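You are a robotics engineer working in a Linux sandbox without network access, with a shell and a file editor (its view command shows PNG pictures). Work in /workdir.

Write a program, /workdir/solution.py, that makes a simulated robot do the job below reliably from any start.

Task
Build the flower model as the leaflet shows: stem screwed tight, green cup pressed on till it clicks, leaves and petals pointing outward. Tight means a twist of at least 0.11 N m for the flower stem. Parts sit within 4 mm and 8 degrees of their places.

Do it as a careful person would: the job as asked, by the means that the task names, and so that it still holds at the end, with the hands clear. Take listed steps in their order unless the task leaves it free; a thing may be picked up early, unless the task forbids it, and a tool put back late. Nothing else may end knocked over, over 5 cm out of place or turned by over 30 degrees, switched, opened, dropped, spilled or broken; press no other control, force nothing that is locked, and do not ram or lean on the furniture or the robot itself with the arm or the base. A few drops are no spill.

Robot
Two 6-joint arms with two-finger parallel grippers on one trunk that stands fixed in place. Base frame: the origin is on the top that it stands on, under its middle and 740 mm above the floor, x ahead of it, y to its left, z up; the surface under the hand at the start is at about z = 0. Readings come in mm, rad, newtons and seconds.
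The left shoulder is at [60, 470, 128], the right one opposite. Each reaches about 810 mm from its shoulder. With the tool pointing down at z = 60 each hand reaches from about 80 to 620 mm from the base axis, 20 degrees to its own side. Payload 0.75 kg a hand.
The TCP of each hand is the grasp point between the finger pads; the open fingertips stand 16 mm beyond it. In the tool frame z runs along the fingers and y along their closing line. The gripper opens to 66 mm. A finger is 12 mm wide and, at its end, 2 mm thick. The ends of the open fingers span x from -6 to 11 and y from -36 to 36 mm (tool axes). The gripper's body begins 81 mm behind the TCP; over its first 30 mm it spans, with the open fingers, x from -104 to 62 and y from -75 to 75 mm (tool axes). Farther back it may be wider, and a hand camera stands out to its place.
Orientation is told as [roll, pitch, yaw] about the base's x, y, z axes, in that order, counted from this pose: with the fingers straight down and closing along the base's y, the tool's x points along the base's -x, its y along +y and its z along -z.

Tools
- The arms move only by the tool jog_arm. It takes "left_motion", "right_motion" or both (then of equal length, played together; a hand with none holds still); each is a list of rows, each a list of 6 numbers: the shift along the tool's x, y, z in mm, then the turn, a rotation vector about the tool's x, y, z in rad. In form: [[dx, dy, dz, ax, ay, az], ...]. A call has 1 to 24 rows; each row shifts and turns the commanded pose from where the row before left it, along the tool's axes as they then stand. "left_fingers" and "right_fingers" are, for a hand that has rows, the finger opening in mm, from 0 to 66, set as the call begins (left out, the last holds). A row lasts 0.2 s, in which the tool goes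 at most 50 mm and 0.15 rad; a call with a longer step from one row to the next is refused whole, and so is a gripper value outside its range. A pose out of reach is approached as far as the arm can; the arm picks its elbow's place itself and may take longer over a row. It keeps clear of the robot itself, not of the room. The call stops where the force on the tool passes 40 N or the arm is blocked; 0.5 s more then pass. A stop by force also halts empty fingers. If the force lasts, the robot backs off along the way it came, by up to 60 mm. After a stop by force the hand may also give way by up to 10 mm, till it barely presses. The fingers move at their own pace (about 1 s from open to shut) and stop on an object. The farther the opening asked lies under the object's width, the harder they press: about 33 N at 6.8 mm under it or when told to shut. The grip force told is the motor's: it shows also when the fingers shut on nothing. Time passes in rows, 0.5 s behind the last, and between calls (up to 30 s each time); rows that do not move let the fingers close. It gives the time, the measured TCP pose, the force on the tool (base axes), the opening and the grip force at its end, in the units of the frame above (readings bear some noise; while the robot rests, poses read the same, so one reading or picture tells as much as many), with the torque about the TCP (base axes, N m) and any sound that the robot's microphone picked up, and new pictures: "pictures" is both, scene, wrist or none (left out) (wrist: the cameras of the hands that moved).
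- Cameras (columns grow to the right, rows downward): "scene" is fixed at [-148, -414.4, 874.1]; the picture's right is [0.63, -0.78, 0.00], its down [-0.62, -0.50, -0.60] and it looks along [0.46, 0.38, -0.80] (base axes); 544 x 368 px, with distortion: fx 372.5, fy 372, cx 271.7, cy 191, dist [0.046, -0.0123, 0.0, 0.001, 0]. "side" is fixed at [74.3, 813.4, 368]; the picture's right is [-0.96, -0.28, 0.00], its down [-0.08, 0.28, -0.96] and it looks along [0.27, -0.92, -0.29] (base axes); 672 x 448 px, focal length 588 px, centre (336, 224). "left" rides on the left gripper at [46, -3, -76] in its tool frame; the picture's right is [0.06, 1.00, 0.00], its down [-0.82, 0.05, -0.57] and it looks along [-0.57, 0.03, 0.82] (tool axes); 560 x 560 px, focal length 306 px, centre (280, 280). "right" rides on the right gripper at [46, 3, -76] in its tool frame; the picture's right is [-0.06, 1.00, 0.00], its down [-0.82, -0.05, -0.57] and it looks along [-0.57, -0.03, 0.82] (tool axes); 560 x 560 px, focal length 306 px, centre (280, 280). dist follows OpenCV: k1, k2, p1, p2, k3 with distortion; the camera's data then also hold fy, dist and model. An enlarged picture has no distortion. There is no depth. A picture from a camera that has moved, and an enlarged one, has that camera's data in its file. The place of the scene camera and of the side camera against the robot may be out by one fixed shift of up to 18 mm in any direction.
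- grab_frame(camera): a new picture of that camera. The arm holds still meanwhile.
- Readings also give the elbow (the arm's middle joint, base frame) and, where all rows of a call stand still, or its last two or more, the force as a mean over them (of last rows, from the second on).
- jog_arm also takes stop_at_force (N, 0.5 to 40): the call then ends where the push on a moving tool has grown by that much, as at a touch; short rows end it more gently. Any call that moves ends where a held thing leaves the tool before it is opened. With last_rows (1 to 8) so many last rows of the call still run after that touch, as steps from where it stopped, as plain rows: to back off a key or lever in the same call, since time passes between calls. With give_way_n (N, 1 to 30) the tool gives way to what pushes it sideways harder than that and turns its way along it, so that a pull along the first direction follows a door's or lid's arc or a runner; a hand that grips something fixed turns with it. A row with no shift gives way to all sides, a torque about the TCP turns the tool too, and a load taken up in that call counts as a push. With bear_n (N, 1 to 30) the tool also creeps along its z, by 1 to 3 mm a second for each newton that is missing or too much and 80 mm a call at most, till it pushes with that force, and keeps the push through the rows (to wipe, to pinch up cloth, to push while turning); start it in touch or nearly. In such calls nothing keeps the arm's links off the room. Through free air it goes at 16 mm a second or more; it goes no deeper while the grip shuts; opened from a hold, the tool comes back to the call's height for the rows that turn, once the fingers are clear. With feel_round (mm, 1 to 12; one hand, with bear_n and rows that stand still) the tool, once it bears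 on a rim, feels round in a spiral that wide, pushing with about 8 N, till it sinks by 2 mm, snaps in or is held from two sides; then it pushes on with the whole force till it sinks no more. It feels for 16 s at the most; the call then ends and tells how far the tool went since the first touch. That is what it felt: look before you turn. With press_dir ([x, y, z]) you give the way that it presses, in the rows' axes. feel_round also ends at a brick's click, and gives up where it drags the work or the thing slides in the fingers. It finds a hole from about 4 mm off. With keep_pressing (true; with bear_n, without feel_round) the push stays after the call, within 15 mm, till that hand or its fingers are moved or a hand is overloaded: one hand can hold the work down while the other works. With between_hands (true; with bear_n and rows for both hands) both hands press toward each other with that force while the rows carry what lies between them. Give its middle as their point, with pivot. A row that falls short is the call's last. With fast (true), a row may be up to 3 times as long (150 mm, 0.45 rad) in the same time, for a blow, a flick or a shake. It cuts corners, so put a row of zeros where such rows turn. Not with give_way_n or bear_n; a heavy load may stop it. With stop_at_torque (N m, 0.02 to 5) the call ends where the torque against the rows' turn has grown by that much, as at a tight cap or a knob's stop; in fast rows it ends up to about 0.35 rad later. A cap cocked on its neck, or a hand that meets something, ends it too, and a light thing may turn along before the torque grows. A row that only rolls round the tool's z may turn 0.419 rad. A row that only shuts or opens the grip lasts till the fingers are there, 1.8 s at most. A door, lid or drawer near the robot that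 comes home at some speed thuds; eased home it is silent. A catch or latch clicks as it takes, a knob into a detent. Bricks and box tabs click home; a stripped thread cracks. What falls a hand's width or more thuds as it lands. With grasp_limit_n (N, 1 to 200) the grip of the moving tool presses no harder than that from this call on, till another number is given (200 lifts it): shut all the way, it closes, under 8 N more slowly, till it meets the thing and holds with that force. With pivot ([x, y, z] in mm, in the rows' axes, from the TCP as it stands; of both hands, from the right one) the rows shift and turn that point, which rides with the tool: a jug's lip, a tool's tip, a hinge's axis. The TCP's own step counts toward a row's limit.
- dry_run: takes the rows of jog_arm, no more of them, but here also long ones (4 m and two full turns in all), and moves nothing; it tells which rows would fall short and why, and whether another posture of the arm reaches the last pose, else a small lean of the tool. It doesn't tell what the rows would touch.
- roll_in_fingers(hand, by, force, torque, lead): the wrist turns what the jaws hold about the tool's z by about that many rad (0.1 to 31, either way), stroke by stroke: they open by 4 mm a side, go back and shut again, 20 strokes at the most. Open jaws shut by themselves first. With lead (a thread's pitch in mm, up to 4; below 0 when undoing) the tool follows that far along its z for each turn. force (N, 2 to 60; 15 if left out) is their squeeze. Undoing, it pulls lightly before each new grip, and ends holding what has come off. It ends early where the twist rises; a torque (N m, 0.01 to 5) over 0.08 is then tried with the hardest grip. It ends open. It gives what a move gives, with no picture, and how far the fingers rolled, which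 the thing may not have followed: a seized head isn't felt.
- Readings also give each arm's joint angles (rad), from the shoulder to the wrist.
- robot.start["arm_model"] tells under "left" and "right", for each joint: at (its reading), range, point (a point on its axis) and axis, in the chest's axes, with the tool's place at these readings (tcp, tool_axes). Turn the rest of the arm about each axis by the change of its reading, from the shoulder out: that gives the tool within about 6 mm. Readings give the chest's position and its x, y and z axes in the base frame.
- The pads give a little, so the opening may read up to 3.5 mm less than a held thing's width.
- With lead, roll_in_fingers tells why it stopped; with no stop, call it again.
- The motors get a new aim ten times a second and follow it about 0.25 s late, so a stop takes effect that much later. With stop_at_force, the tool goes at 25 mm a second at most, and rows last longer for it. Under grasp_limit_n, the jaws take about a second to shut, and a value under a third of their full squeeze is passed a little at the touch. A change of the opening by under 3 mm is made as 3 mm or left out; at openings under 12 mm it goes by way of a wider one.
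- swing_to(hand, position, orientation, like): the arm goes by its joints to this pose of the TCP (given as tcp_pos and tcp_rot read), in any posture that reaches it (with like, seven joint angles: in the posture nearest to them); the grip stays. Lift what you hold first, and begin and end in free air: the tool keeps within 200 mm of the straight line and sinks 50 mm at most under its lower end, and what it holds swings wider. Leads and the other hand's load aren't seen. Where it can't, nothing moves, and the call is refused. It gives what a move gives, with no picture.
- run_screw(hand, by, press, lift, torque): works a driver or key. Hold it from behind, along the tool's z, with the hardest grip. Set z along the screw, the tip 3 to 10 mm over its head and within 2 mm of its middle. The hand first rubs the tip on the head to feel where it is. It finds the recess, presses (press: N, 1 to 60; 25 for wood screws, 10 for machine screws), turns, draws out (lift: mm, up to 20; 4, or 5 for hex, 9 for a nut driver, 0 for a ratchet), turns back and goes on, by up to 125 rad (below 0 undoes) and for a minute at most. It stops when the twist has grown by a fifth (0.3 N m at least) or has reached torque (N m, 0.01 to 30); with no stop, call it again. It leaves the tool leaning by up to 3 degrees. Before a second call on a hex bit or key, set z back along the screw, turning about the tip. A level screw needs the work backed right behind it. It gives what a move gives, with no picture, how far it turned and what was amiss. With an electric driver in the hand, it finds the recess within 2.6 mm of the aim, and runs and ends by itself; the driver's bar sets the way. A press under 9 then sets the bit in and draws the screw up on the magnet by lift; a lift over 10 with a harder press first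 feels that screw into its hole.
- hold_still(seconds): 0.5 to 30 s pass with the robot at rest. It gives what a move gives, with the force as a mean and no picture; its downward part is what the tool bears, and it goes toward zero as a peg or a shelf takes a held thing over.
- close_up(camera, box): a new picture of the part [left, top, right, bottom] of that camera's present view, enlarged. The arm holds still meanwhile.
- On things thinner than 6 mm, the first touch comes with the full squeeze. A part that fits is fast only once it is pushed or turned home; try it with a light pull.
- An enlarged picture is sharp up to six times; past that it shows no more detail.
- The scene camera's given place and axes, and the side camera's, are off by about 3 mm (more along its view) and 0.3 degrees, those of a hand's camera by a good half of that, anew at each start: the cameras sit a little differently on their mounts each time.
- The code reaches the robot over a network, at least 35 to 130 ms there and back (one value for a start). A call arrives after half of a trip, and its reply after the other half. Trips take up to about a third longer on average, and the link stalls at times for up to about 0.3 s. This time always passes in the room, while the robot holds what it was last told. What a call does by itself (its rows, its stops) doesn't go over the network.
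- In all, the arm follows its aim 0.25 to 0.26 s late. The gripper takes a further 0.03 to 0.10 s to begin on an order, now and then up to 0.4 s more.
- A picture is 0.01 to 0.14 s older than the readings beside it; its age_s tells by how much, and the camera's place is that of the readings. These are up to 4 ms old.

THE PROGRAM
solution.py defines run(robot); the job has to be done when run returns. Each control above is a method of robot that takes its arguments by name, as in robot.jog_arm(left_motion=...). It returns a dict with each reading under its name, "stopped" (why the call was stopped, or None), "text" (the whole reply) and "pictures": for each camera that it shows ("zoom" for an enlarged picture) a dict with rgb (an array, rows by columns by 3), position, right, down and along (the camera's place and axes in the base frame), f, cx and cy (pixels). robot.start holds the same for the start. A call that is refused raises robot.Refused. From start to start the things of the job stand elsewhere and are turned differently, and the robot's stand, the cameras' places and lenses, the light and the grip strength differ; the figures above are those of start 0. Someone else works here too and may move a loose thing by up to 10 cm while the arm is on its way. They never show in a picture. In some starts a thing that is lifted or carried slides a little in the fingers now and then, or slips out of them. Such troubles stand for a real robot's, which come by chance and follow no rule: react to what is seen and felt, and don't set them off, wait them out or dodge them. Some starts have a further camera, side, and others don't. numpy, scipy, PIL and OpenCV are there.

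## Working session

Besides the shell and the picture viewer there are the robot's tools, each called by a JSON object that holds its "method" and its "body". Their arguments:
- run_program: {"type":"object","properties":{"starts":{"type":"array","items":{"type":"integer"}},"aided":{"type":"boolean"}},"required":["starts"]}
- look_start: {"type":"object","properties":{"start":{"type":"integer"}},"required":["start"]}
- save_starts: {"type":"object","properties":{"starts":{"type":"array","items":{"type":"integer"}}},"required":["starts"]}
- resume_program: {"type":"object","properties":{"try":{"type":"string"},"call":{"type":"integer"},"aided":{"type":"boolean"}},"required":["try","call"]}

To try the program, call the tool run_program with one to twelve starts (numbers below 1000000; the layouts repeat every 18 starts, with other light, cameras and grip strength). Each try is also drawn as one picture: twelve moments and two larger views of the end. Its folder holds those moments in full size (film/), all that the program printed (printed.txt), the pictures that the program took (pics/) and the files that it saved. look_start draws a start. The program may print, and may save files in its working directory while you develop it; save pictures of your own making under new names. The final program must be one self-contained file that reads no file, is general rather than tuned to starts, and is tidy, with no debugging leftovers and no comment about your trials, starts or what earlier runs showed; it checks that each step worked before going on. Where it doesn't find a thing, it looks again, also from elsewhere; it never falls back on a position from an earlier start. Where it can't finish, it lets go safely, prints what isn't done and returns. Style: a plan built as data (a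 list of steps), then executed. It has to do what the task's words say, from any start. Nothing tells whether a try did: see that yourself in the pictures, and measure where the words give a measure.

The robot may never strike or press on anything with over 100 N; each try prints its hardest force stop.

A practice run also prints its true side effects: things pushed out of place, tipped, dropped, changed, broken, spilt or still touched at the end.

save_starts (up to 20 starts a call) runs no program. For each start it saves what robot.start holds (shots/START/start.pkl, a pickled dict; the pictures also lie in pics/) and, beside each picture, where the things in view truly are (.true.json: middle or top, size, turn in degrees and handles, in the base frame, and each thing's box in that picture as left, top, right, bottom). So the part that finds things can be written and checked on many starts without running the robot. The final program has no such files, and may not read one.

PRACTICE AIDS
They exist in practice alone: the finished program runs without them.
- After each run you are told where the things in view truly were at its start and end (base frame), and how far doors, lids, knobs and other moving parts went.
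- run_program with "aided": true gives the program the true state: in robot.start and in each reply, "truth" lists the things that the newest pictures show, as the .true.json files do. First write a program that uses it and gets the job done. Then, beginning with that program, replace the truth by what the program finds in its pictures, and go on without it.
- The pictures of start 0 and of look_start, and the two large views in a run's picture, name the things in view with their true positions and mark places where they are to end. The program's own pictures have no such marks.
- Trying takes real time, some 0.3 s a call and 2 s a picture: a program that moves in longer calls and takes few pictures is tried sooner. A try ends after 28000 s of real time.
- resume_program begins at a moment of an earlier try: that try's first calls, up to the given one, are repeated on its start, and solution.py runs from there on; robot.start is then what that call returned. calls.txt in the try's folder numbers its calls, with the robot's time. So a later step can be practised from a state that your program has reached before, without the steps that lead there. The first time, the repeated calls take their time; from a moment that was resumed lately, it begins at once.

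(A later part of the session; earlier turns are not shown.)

```bash
cd /workdir; find runs -type f | head -50; cat runs/002_start0/calls.txt; head -c 2500 runs/002_start0/printed.txt
```

```text
runs/002_start0/film/01_0s.png
runs/002_start0/film/07_4s.png
runs/002_start0/film/03_0s.png
runs/002_start0/film/11_4s.png
runs/002_start0/film/09_4s.png
runs/002_start0/film/02_0s.png
runs/002_start0/film/08_4s.png
runs/002_start0/film/00_0s.png
runs/002_start0/film/10_4s.png
runs/002_start0/film/04_0s.png
runs/002_start0/film/05_0s.png
runs/002_start0/film/06_4s.png
runs/002_start0/calls.txt
runs/002_start0/solution.py
runs/002_start0/printed.txt
runs/002_start0/pics/007_left.json
runs/002_start0/pics/004_zoom.png
runs/002_start0/pics/000_scene.png
runs/002_start0/pics/003_zoom.json
runs/002_start0/pics/005_zoom.png
runs/002_start0/pics/000_left.json
runs/002_start0/pics/000_left.png
runs/002_start0/pics/008_left.png
runs/002_start0/pics/002_zoom.json
runs/002_start0/pics/000_scene.json
runs/002_start0/pics/009_zoom.png
runs/002_start0/pics/008_left.json
runs/002_start0/pics/000_right.png
runs/002_start0/pics/001_zoom.png
runs/002_start0/pics/001_zoom.json
runs/002_start0/pics/007_left.png
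runs/002_start0/pics/006_zoom.json
runs/002_start0/pics/006_zoom.png
runs/002_start0/pics/004_zoom.json
runs/002_start0/pics/000_side.json
runs/002_start0/pics/003_zoom.png
runs/002_start0/pics/009_zoom.json
runs/002_start0/pics/002_zoom.png
runs/002_start0/pics/005_zoom.json
runs/002_start0/pics/000_right.json
runs/002_start0/pics/000_side.png
runs/002_start0/film.png
1 0.1 s close_up
2 0.2 s close_up
3 0.3 s close_up
4 0.3 s close_up
5 0.4 s close_up
6 0.5 s close_up
7 2.0 s jog_arm
8 3.4 s jog_arm
9 3.5 s close_up
/workdir/runs/002_start0 ['.link', 'solution.py', 'printed.txt', 'pics'] True 2
['Refused', 'start']
dict_keys(['stopped', 'text', 'time', 'left_tcp_pos', 'left_tcp_rot', 'left_ft_force', 'left_moment', 'left_finger_gap', 'left_grasp_force', 'left_joint angles', 'left_elbow', 'right_tcp_pos', 'right_tcp_rot', 'right_ft_force', 'right_moment', 'right_finger_gap', 'right_grasp_force', 'right_joint angles', 'right_elbow', 'chest position', 'chest axes', 'truth', 'pictures', 'arm_model'])
[{'name': 'flower model base', 'centre': [338.0, -11.0, 26.0], 'size': [132.0, 132.0, 36.0], 'yaw': 87.0, 'tilt': 0, 'foot_top_z': [8.0, 44.0]}, {'name': 'model petal', 'centre': [213.0, 347.0, 5.0], 'size': [92.0, 62.0, 55.0], 'yaw': 25.0, 'tilt': 33, 'foot_top_z': [-48.0, 58.0]}, {'name': 'model petal', 'centre': [345.0, 284.0, 35.0], 'size': [92.0, 62.0, 55.0], 'yaw': -90.0, 'tilt': 3, 'foot_top_z': [5.0, 64.0]}, {'name': 'model petal', 'centre': [430.0, 284.0, 35.0], 'size': [92.0, 62.0, 55.0], 'yaw': -90.0, 'tilt': 3, 'foot_top_z': [5.0, 64.0]}, {'name': 'model petal', 'centre': [300.0, 164.0, 35.0], 'size': [92.0, 62.0, 55.0], 'yaw': -90.0, 'tilt': 3, 'foot_top_z': [5.0, 64.0]}, {'name': 'model petal', 'centre': [390.0, 164.0, 35.0], 'size': [92.0, 62.0, 55.0], 'yaw': -90.0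, 'tilt': 3, 'foot_top_z': [5.0, 64.0]}, {'name': 'model leaf', 'centre': [460.0, -340.0, 41.0], 'size': [100.0, 44.0, 68.0], 'yaw': -90.0, 'tilt': 3, 'foot_top_z': [5.0, 78.0]}, {'name': 'model leaf', 'centre': [341.0, -431.0, 3.0], 'size': [100.0, 44.0, 68.0], 'yaw': -166.0, 'tilt': 35, 'foot_top_z': [-53.0, 60.0]}, {'name': 'model stamen', 'centre': [253.0, -195.0, 44.0], 'size': [14.0, 14.0, 70.0], 'yaw': -90.0, 'tilt': 0, 'foot_top_z': [9.0, 79.0]}, {'name': 'model stamen', 'centre': [253.0, -237.0, 44.0], 'size': [14.0, 14.0, 70.0], 'yaw': -90.0, 'tilt': 0, 'foot_top_z': [9.0, 79.0]}, {'name': 'model stamen', 'centre': [253.0, -279.0, 44.0], 'size': [14.0, 14.0, 70.0], 'yaw': -90.0, 'tilt': 0, 'foot_top_z': [9.0, 79.0]}, {'name': 'model stamen', 'centre': [253.0, -321.0, 44.0], 'size': [14.0, 14.0, 70.0], 'yaw': -90.0, 'tilt': 0, 'foot_top_z': [9.0, 79.0]}, {'name': 'model stamen', 'centre': [253.0, -363.0, 44.0], 'size': [14.0, 14.0, 70.0], 'yaw': -90.0, 'tilt': 0, 'foot_top_z': [9.0, 79.0]}, {'name': 'model pistil', 'centre': [278.0, -137.0, 47.0], 'size': [26.0, 26.0, 78.0], 'yaw': 37.0, 'tilt': 0, 'foot_top_z': [8.0, 86.0]}, {'name': 'flower stem', 'centre': [305.0, -230.0, 67.0], 'size': [2
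```

```bash
cd /workdir; cat > mont.py <<'EOF'
import sys,cv2,numpy as np
def mont(paths,out,cols=3,w=560,label=True):
    ims=[]
    for p in paths:
        im=cv2.imread(p) if isinstance(p,str) else p
        s=w/im.shape[1]; im=cv2.resize(im,(w,int(im.shape[0]*s)),interpolation=cv2.INTER_AREA if s<1 else cv2.INTER_CUBIC)
        if label and isinstance(p,str): cv2.putText(im,p.split('/')[-1][:-4],(3,14),0,0.5,(0,255,255),1)
        ims.append(im)
    h=max(i.shape[0] for i in ims)
    ims=[np.pad(i,((0,h-i.shape[0]),(0,0),(0,0))) for i in ims]
    while len(ims)%cols: ims.append(np.zeros_like(ims[0]))
    cv2.imwrite(out,np.vstack([np.hstack(ims[k:k+cols]) for k in range(0,len(ims),cols)]))
if __name__=='__main__':
    mont(sys.argv[4:],sys.argv[1],int(sys.argv[2]),int(sys.argv[3]))
EOF
python3 mont.py v/a.png 3 560 runs/002_start0/pics/00{1,2,3,4,5,6}_zoom.png; python3 mont.py v/b.png 2 760 runs/002_start0/pics/008_left.png runs/002_start0/pics/009_zoom.png
```

```text
(no output)
```

View /workdir/v/a.png

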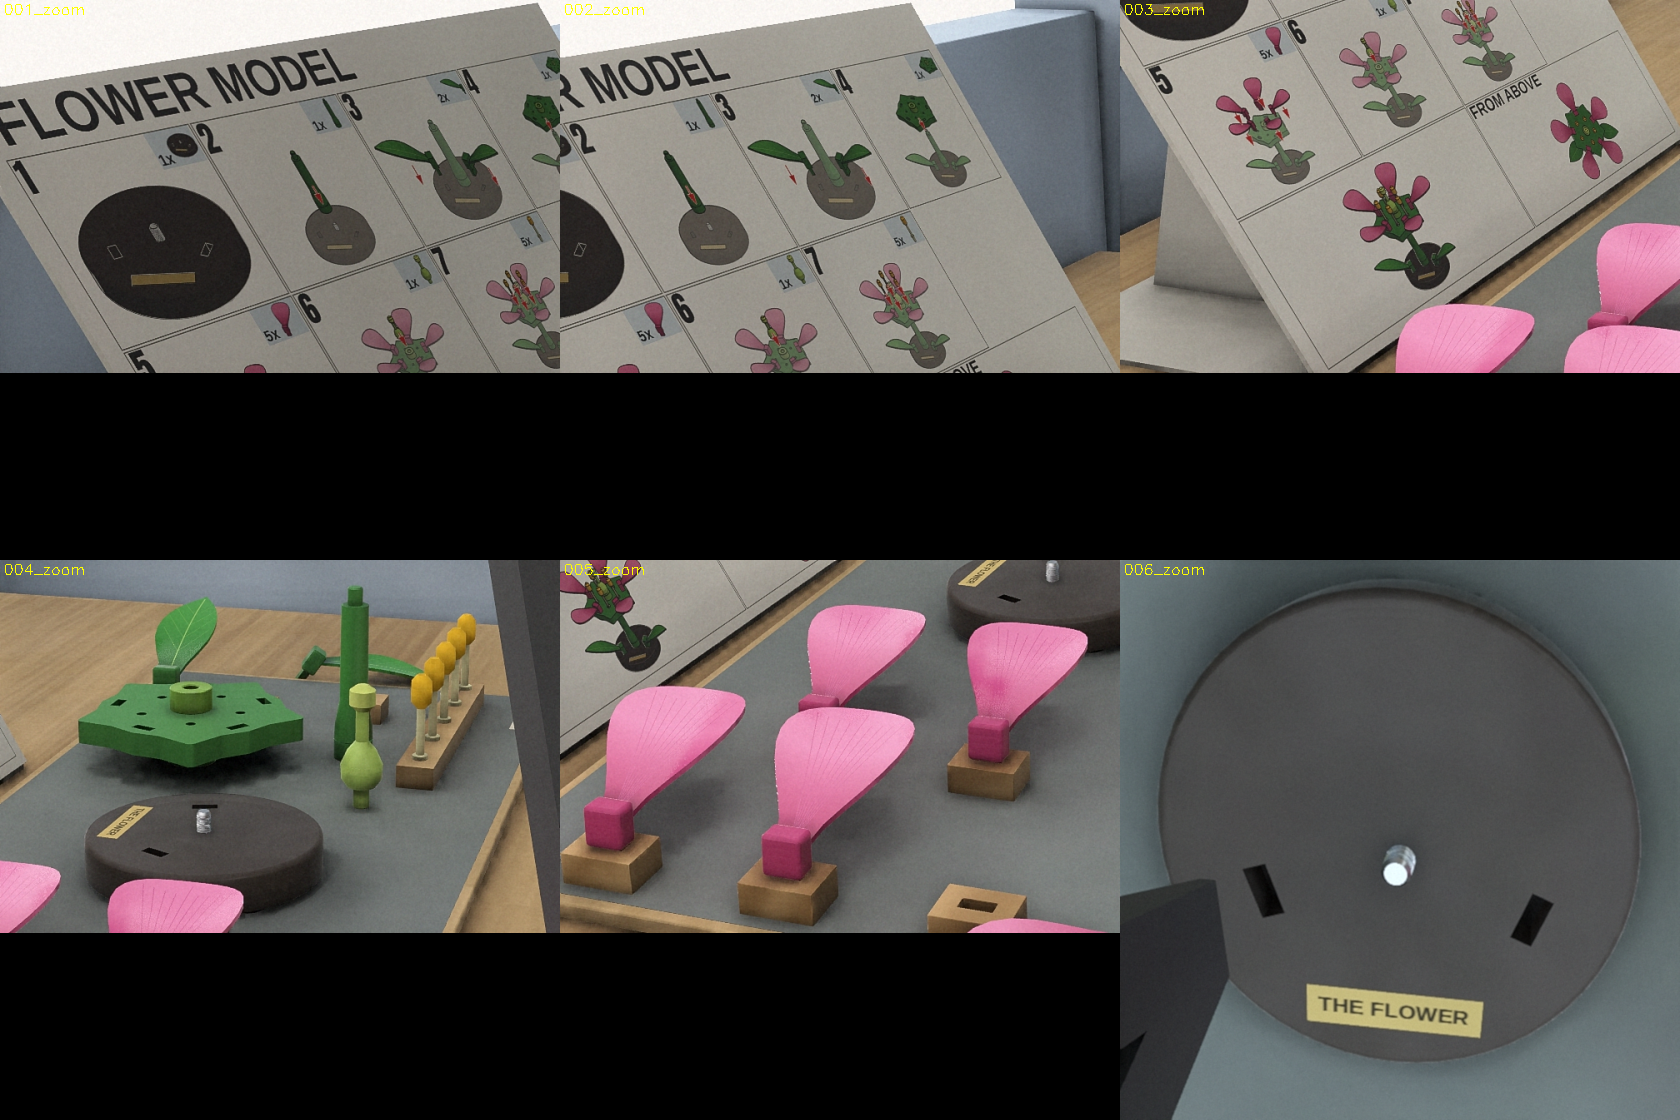

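View /workdir/v/b.png

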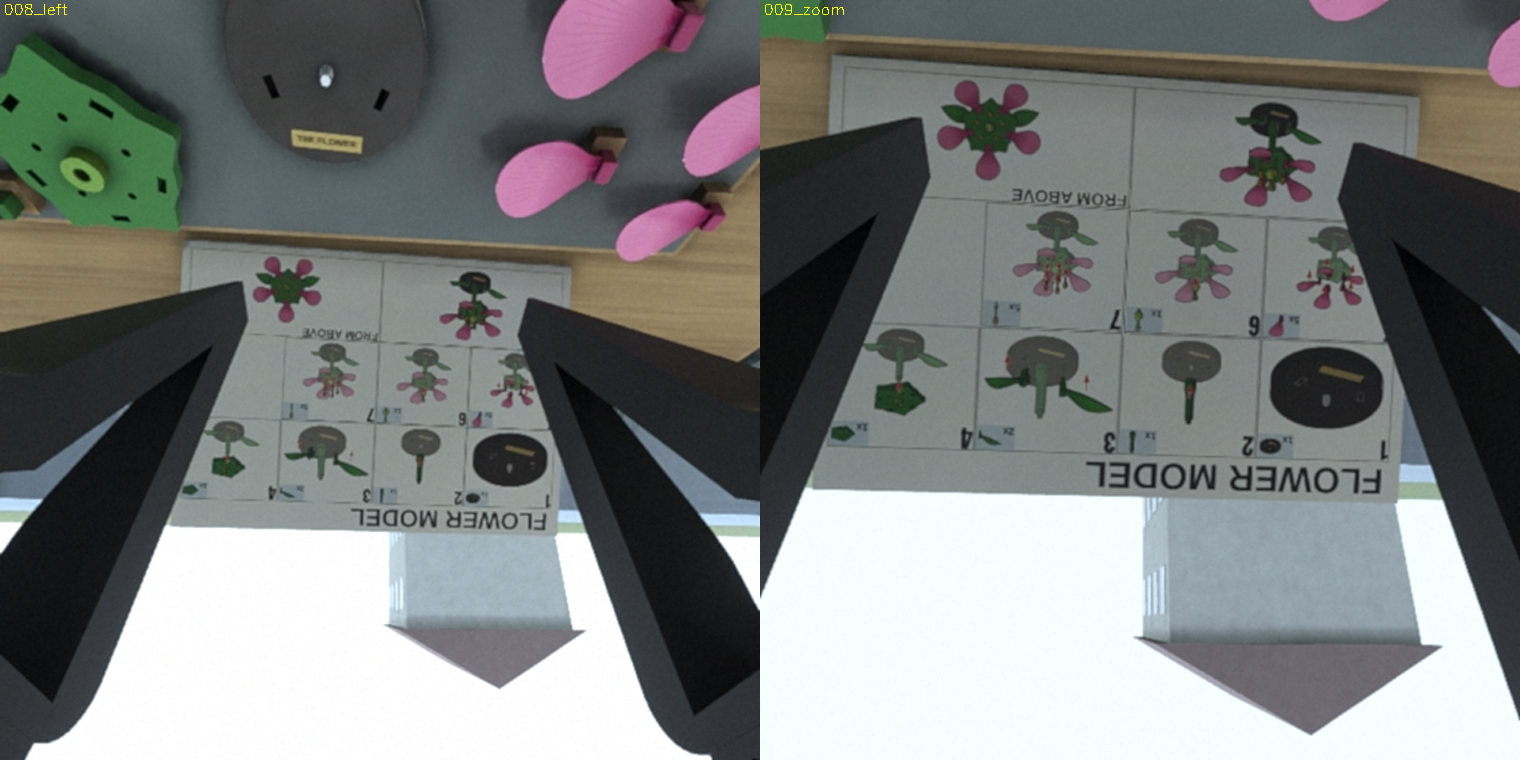

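```bash
mkdir -p /workdir/dev; cd /workdir; cat > dev/xlib.py <<'EOF'
"""exploration helpers"""
import numpy as np, cv2, pickle, os
from scipy.spatial.transform import Rotation as Rot
R0=np.diag([-1.,1,-1])
def rv(v): return cv2.Rodrigues(np.asarray(v,float))[0]
def logr(R): return Rot.from_matrix(R).as_rotvec()
def T_(R,p):
    T=np.eye(4);T[:3,:3]=R;T[:3,3]=p;return T
def inv(T): return T_(T[:3,:3].T,-T[:3,:3].T@T[:3,3])
def Rz(a): return rv([0,0,a])
def Ry(a): return rv([0,a,0])
def Rx(a): return rv([a,0,0])
def tool(p,yaw=0,lean=0,roll=0):
    "yaw: heading of the camera's view; lean>0: fingers point forward along the heading"
    return T_(Rz(yaw)@Ry(-lean)@Rx(roll)@R0,p)
def read_T(r,h): return T_(Rot.from_euler('xyz',r[h+'_tcp_rot']).as_matrix()@R0,r[h+'_tcp_pos'])
def cam_T(p): return T_(np.array([p['right'],p['down'],p['along']]).T,p['position'])
class Kin:
    def __init__(s,m,chest):
        idx=[0,1,3,4,5,6]
        s.at=np.array(m['at'])[idx];s.rng=np.array(m['range'])[idx]
        s.pt=np.array(m['point'])[idx]+chest;s.ax=np.array(m['axis'])[idx];s.ax/=np.linalg.norm(s.ax,axis=1)[:,None]
        U,_,V=np.linalg.svd(np.array(m['tool_axes']).T)
        s.T0=T_(U@V,np.array(m['tcp'])+chest)
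    def fk(s,q,jac=False):
        T=np.eye(4);P=[];A=[]
        for i in range(6):
            P.append(T[:3,:3]@s.pt[i]+T[:3,3]);A.append(T[:3,:3]@s.ax[i])
            R=rv(s.ax[i]*(q[i]-s.at[i]));T=T@T_(R,s.pt[i]-R@s.pt[i])
        T=T@s.T0
        if not jac: return T
        P=np.array(P);A=np.array(A)
        return T,np.vstack([np.cross(A,T[:3,3]-P).T,A.T]),P
    def ik(s,T,q):
        q=np.array(q,float)
        for _ in range(100):
            F,J,_p=s.fk(q,True)
            e=np.r_[T[:3,3]-F[:3,3],200*logr(T[:3,:3]@F[:3,:3].T)];J[3:]*=200
            if np.abs(e).max()<0.01: break
            d=np.linalg.solve(J.T@J+25*np.eye(6),J.T@e);d*=min(1,0.3/np.abs(d).max())
            q=q+d;q[:5]=np.clip(q[:5],s.rng[:5,0],s.rng[:5,1])
        return q,np.abs(e).max()
class X:
    def __init__(s,robot,model=None):
        s.r=robot;s.last=robot.start;s.log=[]
        st=robot.start if 'arm_model' in robot.start else pickle.load(open('/workdir/shots/0/start.pkl','rb'))
        s.kin={h:Kin(st['arm_model'][h],np.array([0,0,128.])) for h in('left','right')}
        s.cmd={h:read_T(s.last,h) for h in('left','right')}
        s.mount={h:inv(read_T(st,h))@cam_T(st['pictures'][h]) for h in('left','right')}
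        s.n=0
    def q(s,h): return np.array(s.last[h+'_joint angles'])[[0,1,3,4,5,6]]
    def T(s,h): return read_T(s.last,h)
    def call(s,name,tag='',**kw):
        r=getattr(s.r,name)(**kw);s.n+=1
        if 'left_tcp_pos' in r: s.last=r
        e={k:v for k,v in s.last.items() if k not in('pictures','text')}
        e.update(n=s.n,name=name,tag=tag,kw=kw,cmd={h:v.copy() for h,v in s.cmd.items()},pics={k:{a:b for a,b in v.items() if a!='rgb'} for k,v in (r.get('pictures') or {}).items()},text=r['text'])
        s.log.append(e)
        if r.get('stopped'): print(s.n,name,tag,'STOPPED',r['stopped'])
        return r
    def save(s): pickle.dump(s.log,open('log.pkl','wb'))
    def rows(s,h,Ts):
        out=[];C=s.cmd[h]
        for T in Ts:
            D=inv(C)@T;out.append([float(x) for x in np.r_[D[:3,3],logr(D[:3,:3])]]);C=T
        s.cmd[h]=C;return out
    def play(s,h,Ts,fingers=None,tag='',**kw):
        if fingers is not None: kw[h+'_fingers']=fingers
        for i in range(0,len(Ts),24):
            r=s.call('jog_arm',tag,**{h+'_motion':s.rows(h,Ts[i:i+24])},**kw)
            if r['stopped']: break
        return r
    def line(s,h,T,step=40,astep=0.14,**kw):
        C=s.cmd[h];w=logr(C[:3,:3].T@T[:3,:3]);d=T[:3,3]-C[:3,3]
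        n=int(max(np.linalg.norm(d)/step,np.linalg.norm(w)/astep))+1
        return s.play(h,[T_(C[:3,:3]@rv(w*k/n),C[:3,3]+d*k/n) for k in range(1,n+1)],**kw)
    def go(s,h,T,**kw):
        "joint-space path"
        K=s.kin[h];q0,_=K.ik(s.cmd[h],s.q(h));g=q0.copy()
        d=T[:3,3]-K.pt[0];g[0]=np.arctan2(d[1],d[0])*K.ax[0][2];g[1:5]=[0.2,1.2,0,1.6]
        w=T[:3,3]-200*T[:3,2];q1,e=K.ik(T,g);q1[5]=(q1[5]+np.pi)%(2*np.pi)-np.pi
        if e>1 or abs(q1[5])>3.03 or q1[2]<0.15: print('unreachable',h,T[:3,3].round(),q1.round(2),e);return None
        n=1
        while True:
            Ts=[s.cmd[h]]+[K.fk(q0+(q1-q0)*k/n) for k in range(1,n+1)]
            D=[inv(a)@b for a,b in zip(Ts,Ts[1:])]
            if max(np.linalg.norm(x[:3,3]) for x in D)<45 and max(np.linalg.norm(logr(x[:3,:3])) for x in D)<0.145: break
            n+=1
        return s.play(h,Ts[1:],**kw)
    def lookpose(s,h,p,dist,yaw,lean=0,pix=(280,150)):
        T=tool([0,0,0],yaw,lean);C=T@s.mount[h]
        ray=C[:3,:3]@np.array([(pix[0]-280)/306.4,(pix[1]-280)/306.4,1]);ray/=np.linalg.norm(ray)
        T[:3,3]=np.array(p)-ray*dist-C[:3,3];return T
    def zoom(s,h,p,size,tag=''):
        "close-up of a size mm window round the point p"
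        c=inv(s.T(h)@s.mount[h])@np.r_[p,1];u=280+306.4*c[:2]/c[2];a=min(280,max(47,306.4*size/2/c[2]));u=np.clip(u,a,560-a)
        return s.call('close_up',tag,camera=h,box=[int(u[0]-a),int(u[1]-a),int(u[0]-a)+int(2*a),int(u[1]-a)+int(2*a)])
EOF
cat > solution.py <<'EOF'
import sys; sys.path.insert(0,'/workdir/dev')
from xlib import *
D=np.pi/180
def run(robot):
    x=X(robot)
    print(x.mount)
    h='left'
    # leaflet
    x.go(h,tool([330,10,260],0,25*D),pictures='wrist')
    for b in ([60,230,200,370],[150,130,290,270],[290,130,430,270],[200,230,340,370],[330,230,470,370]):
        x.call('close_up',camera=h,box=b)
    x.go(h,tool([280,200,260],0,0))
    # petal in holder
    P=[300,175,40]
    for yaw,lean in((-90,0),(-90,30),(0,0),(0,30),(-45,20)):
        if x.go(h,x.lookpose(h,P,200,yaw*D,lean*D,(280,180)),pictures='wrist'): x.zoom(h,P,130)
    x.go(h,tool([280,300,200],0,0))
    h='right'
    for P,size,views in (([400,-195,45],180,((30,-10),(30,25),(80,0))),([305,-230,80],140,((60,0),(60,40))),([253,-300,50],120,((0,0),(0,35))),([460,-335,45],130,((0,0),(0,35),(-80,0))),([341,-431,10],130,((0,0),(-100,20),(100,30)))):
        for yaw,lean in views:
            T=x.lookpose(h,P,230,yaw*D,lean*D,(280,200));T[2,3]=max(T[2,3],165)
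            if x.go(h,T,pictures='wrist'): x.zoom(h,P,size)
    x.save()
EOF
```

```text
(no output)
```

{"method": "run_program", "body": {"starts": [0]}}

```text
start 0: the program ran to its end; ended at 51 s after 45 calls; force stops 0; side effects: none; picture: runs/003_start0/film.png
truly, at the start (base frame, mm): flower model base middle [338.0, -11.0, 26.0], turned 87.0 degrees; model petal middle [213.0, 347.0, 5.0], turned 25.0 degrees; model petal middle [345.0, 284.0, 35.0], turned -90.0 degrees; model petal middle [430.0, 284.0, 35.0], turned -90.0 degrees; model petal middle [300.0, 164.0, 35.0], turned -90.0 degrees; model petal middle [390.0, 164.0, 35.0], turned -90.0 degrees; model leaf middle [460.0, -340.0, 41.0], turned -90.0 degrees; model leaf middle [341.0, -431.0, 3.0], turned -166.0 degrees; model stamen middle [253.0, -195.0, 44.0], turned -90.0 degrees; model stamen middle [253.0, -237.0, 44.0], turned -90.0 degrees; model stamen middle [253.0, -279.0, 44.0], turned -90.0 degrees; model stamen middle [253.0, -321.0, 44.0], turned -90.0 degrees; model stamen middle [253.0, -363.0, 44.0], turned -90.0 degrees; model pistil middle [278.0, -137.0, 47.0], turned 37.0 degrees; flower stem middle [305.0, -230.0, 67.0], turned -90.0 degrees; sepal cup middle [400.0, -195.0, 34.0], turned -90.0 degrees
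truly, at the end (base frame, mm): flower model base middle [338.0, -11.0, 26.0], turned 87.0 degrees; model petal middle [213.0, 347.0, 5.0], turned 25.0 degrees; model petal middle [345.0, 284.0, 35.0], turned -90.0 degrees; model petal middle [430.0, 284.0, 35.0], turned -90.0 degrees; model petal middle [300.0, 164.0, 35.0], turned -90.0 degrees; model petal middle [390.0, 164.0, 35.0], turned -90.0 degrees; model leaf middle [460.0, -340.0, 41.0], turned -90.0 degrees; model leaf middle [341.0, -431.0, 3.0], turned -166.0 degrees; model stamen middle [253.0, -195.0, 44.0], turned -90.0 degrees; model stamen middle [253.0, -237.0, 44.0], turned -90.0 degrees; model stamen middle [253.0, -279.0, 44.0], turned -90.0 degrees; model stamen middle [253.0, -321.0, 44.0], turned -90.0 degrees; model stamen middle [253.0, -363.0, 44.0], turned -90.0 degrees; model pistil middle [278.0, -137.0, 47.0], turned 37.0 degrees; flower stem middle [305.0, -230.0, 67.0], turned -90.0 degrees; sepal cup middle [400.0, -195.0, 34.0], turned -90.0 degrees
{'left': array([[ 6.03950087e-02, -8.16761047e-01, -5.73966000e-01,
         4.66051371e+01],
       [ 9.98166514e-01,  4.99298225e-02,  3.38231135e-02,
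        -2.87004980e+00],
       [ 1.09251976e-03, -5.74906127e-01,  8.18248182e-01,
        -7.54311872e+01],
       [ 0.00000000e+00,  0.00000000e+00,  0.00000000e+00,
         1.00000000e+00]]), 'right': array([[-6.02339817e-02, -8.16736188e-01, -5.73838190e-01,
         4.69651755e+01],
       [ 9.98183361e-01, -4.85244725e-02, -3.56065639e-02,
         2.71564318e+00],
       [ 1.25879042e-03, -5.74942044e-01,  8.18182720e-01,
        -7.61527253e+01],
       [ 0.00000000e+00,  0.00000000e+00,  0.00000000e+00,
         1.00000000e+00]])}
```

```bash
cd /workdir; ls runs/003_start0/pics/*zoom.png | wc -l; Z=(runs/003_start0/pics/*zoom.png); python3 - <<'EOF'
import glob,cv2
from mont import mont
Z=sorted(glob.glob('runs/003_start0/pics/*zoom.png'))
mont([cv2.rotate(cv2.imread(z),cv2.ROTATE_180) for z in Z[1:5]],'v/a.png',2,700)
mont(Z[5:14],'v/b.png',3,540)
mont(Z[14:],'v/c.png',3,540)
EOF
```

```text
23
```

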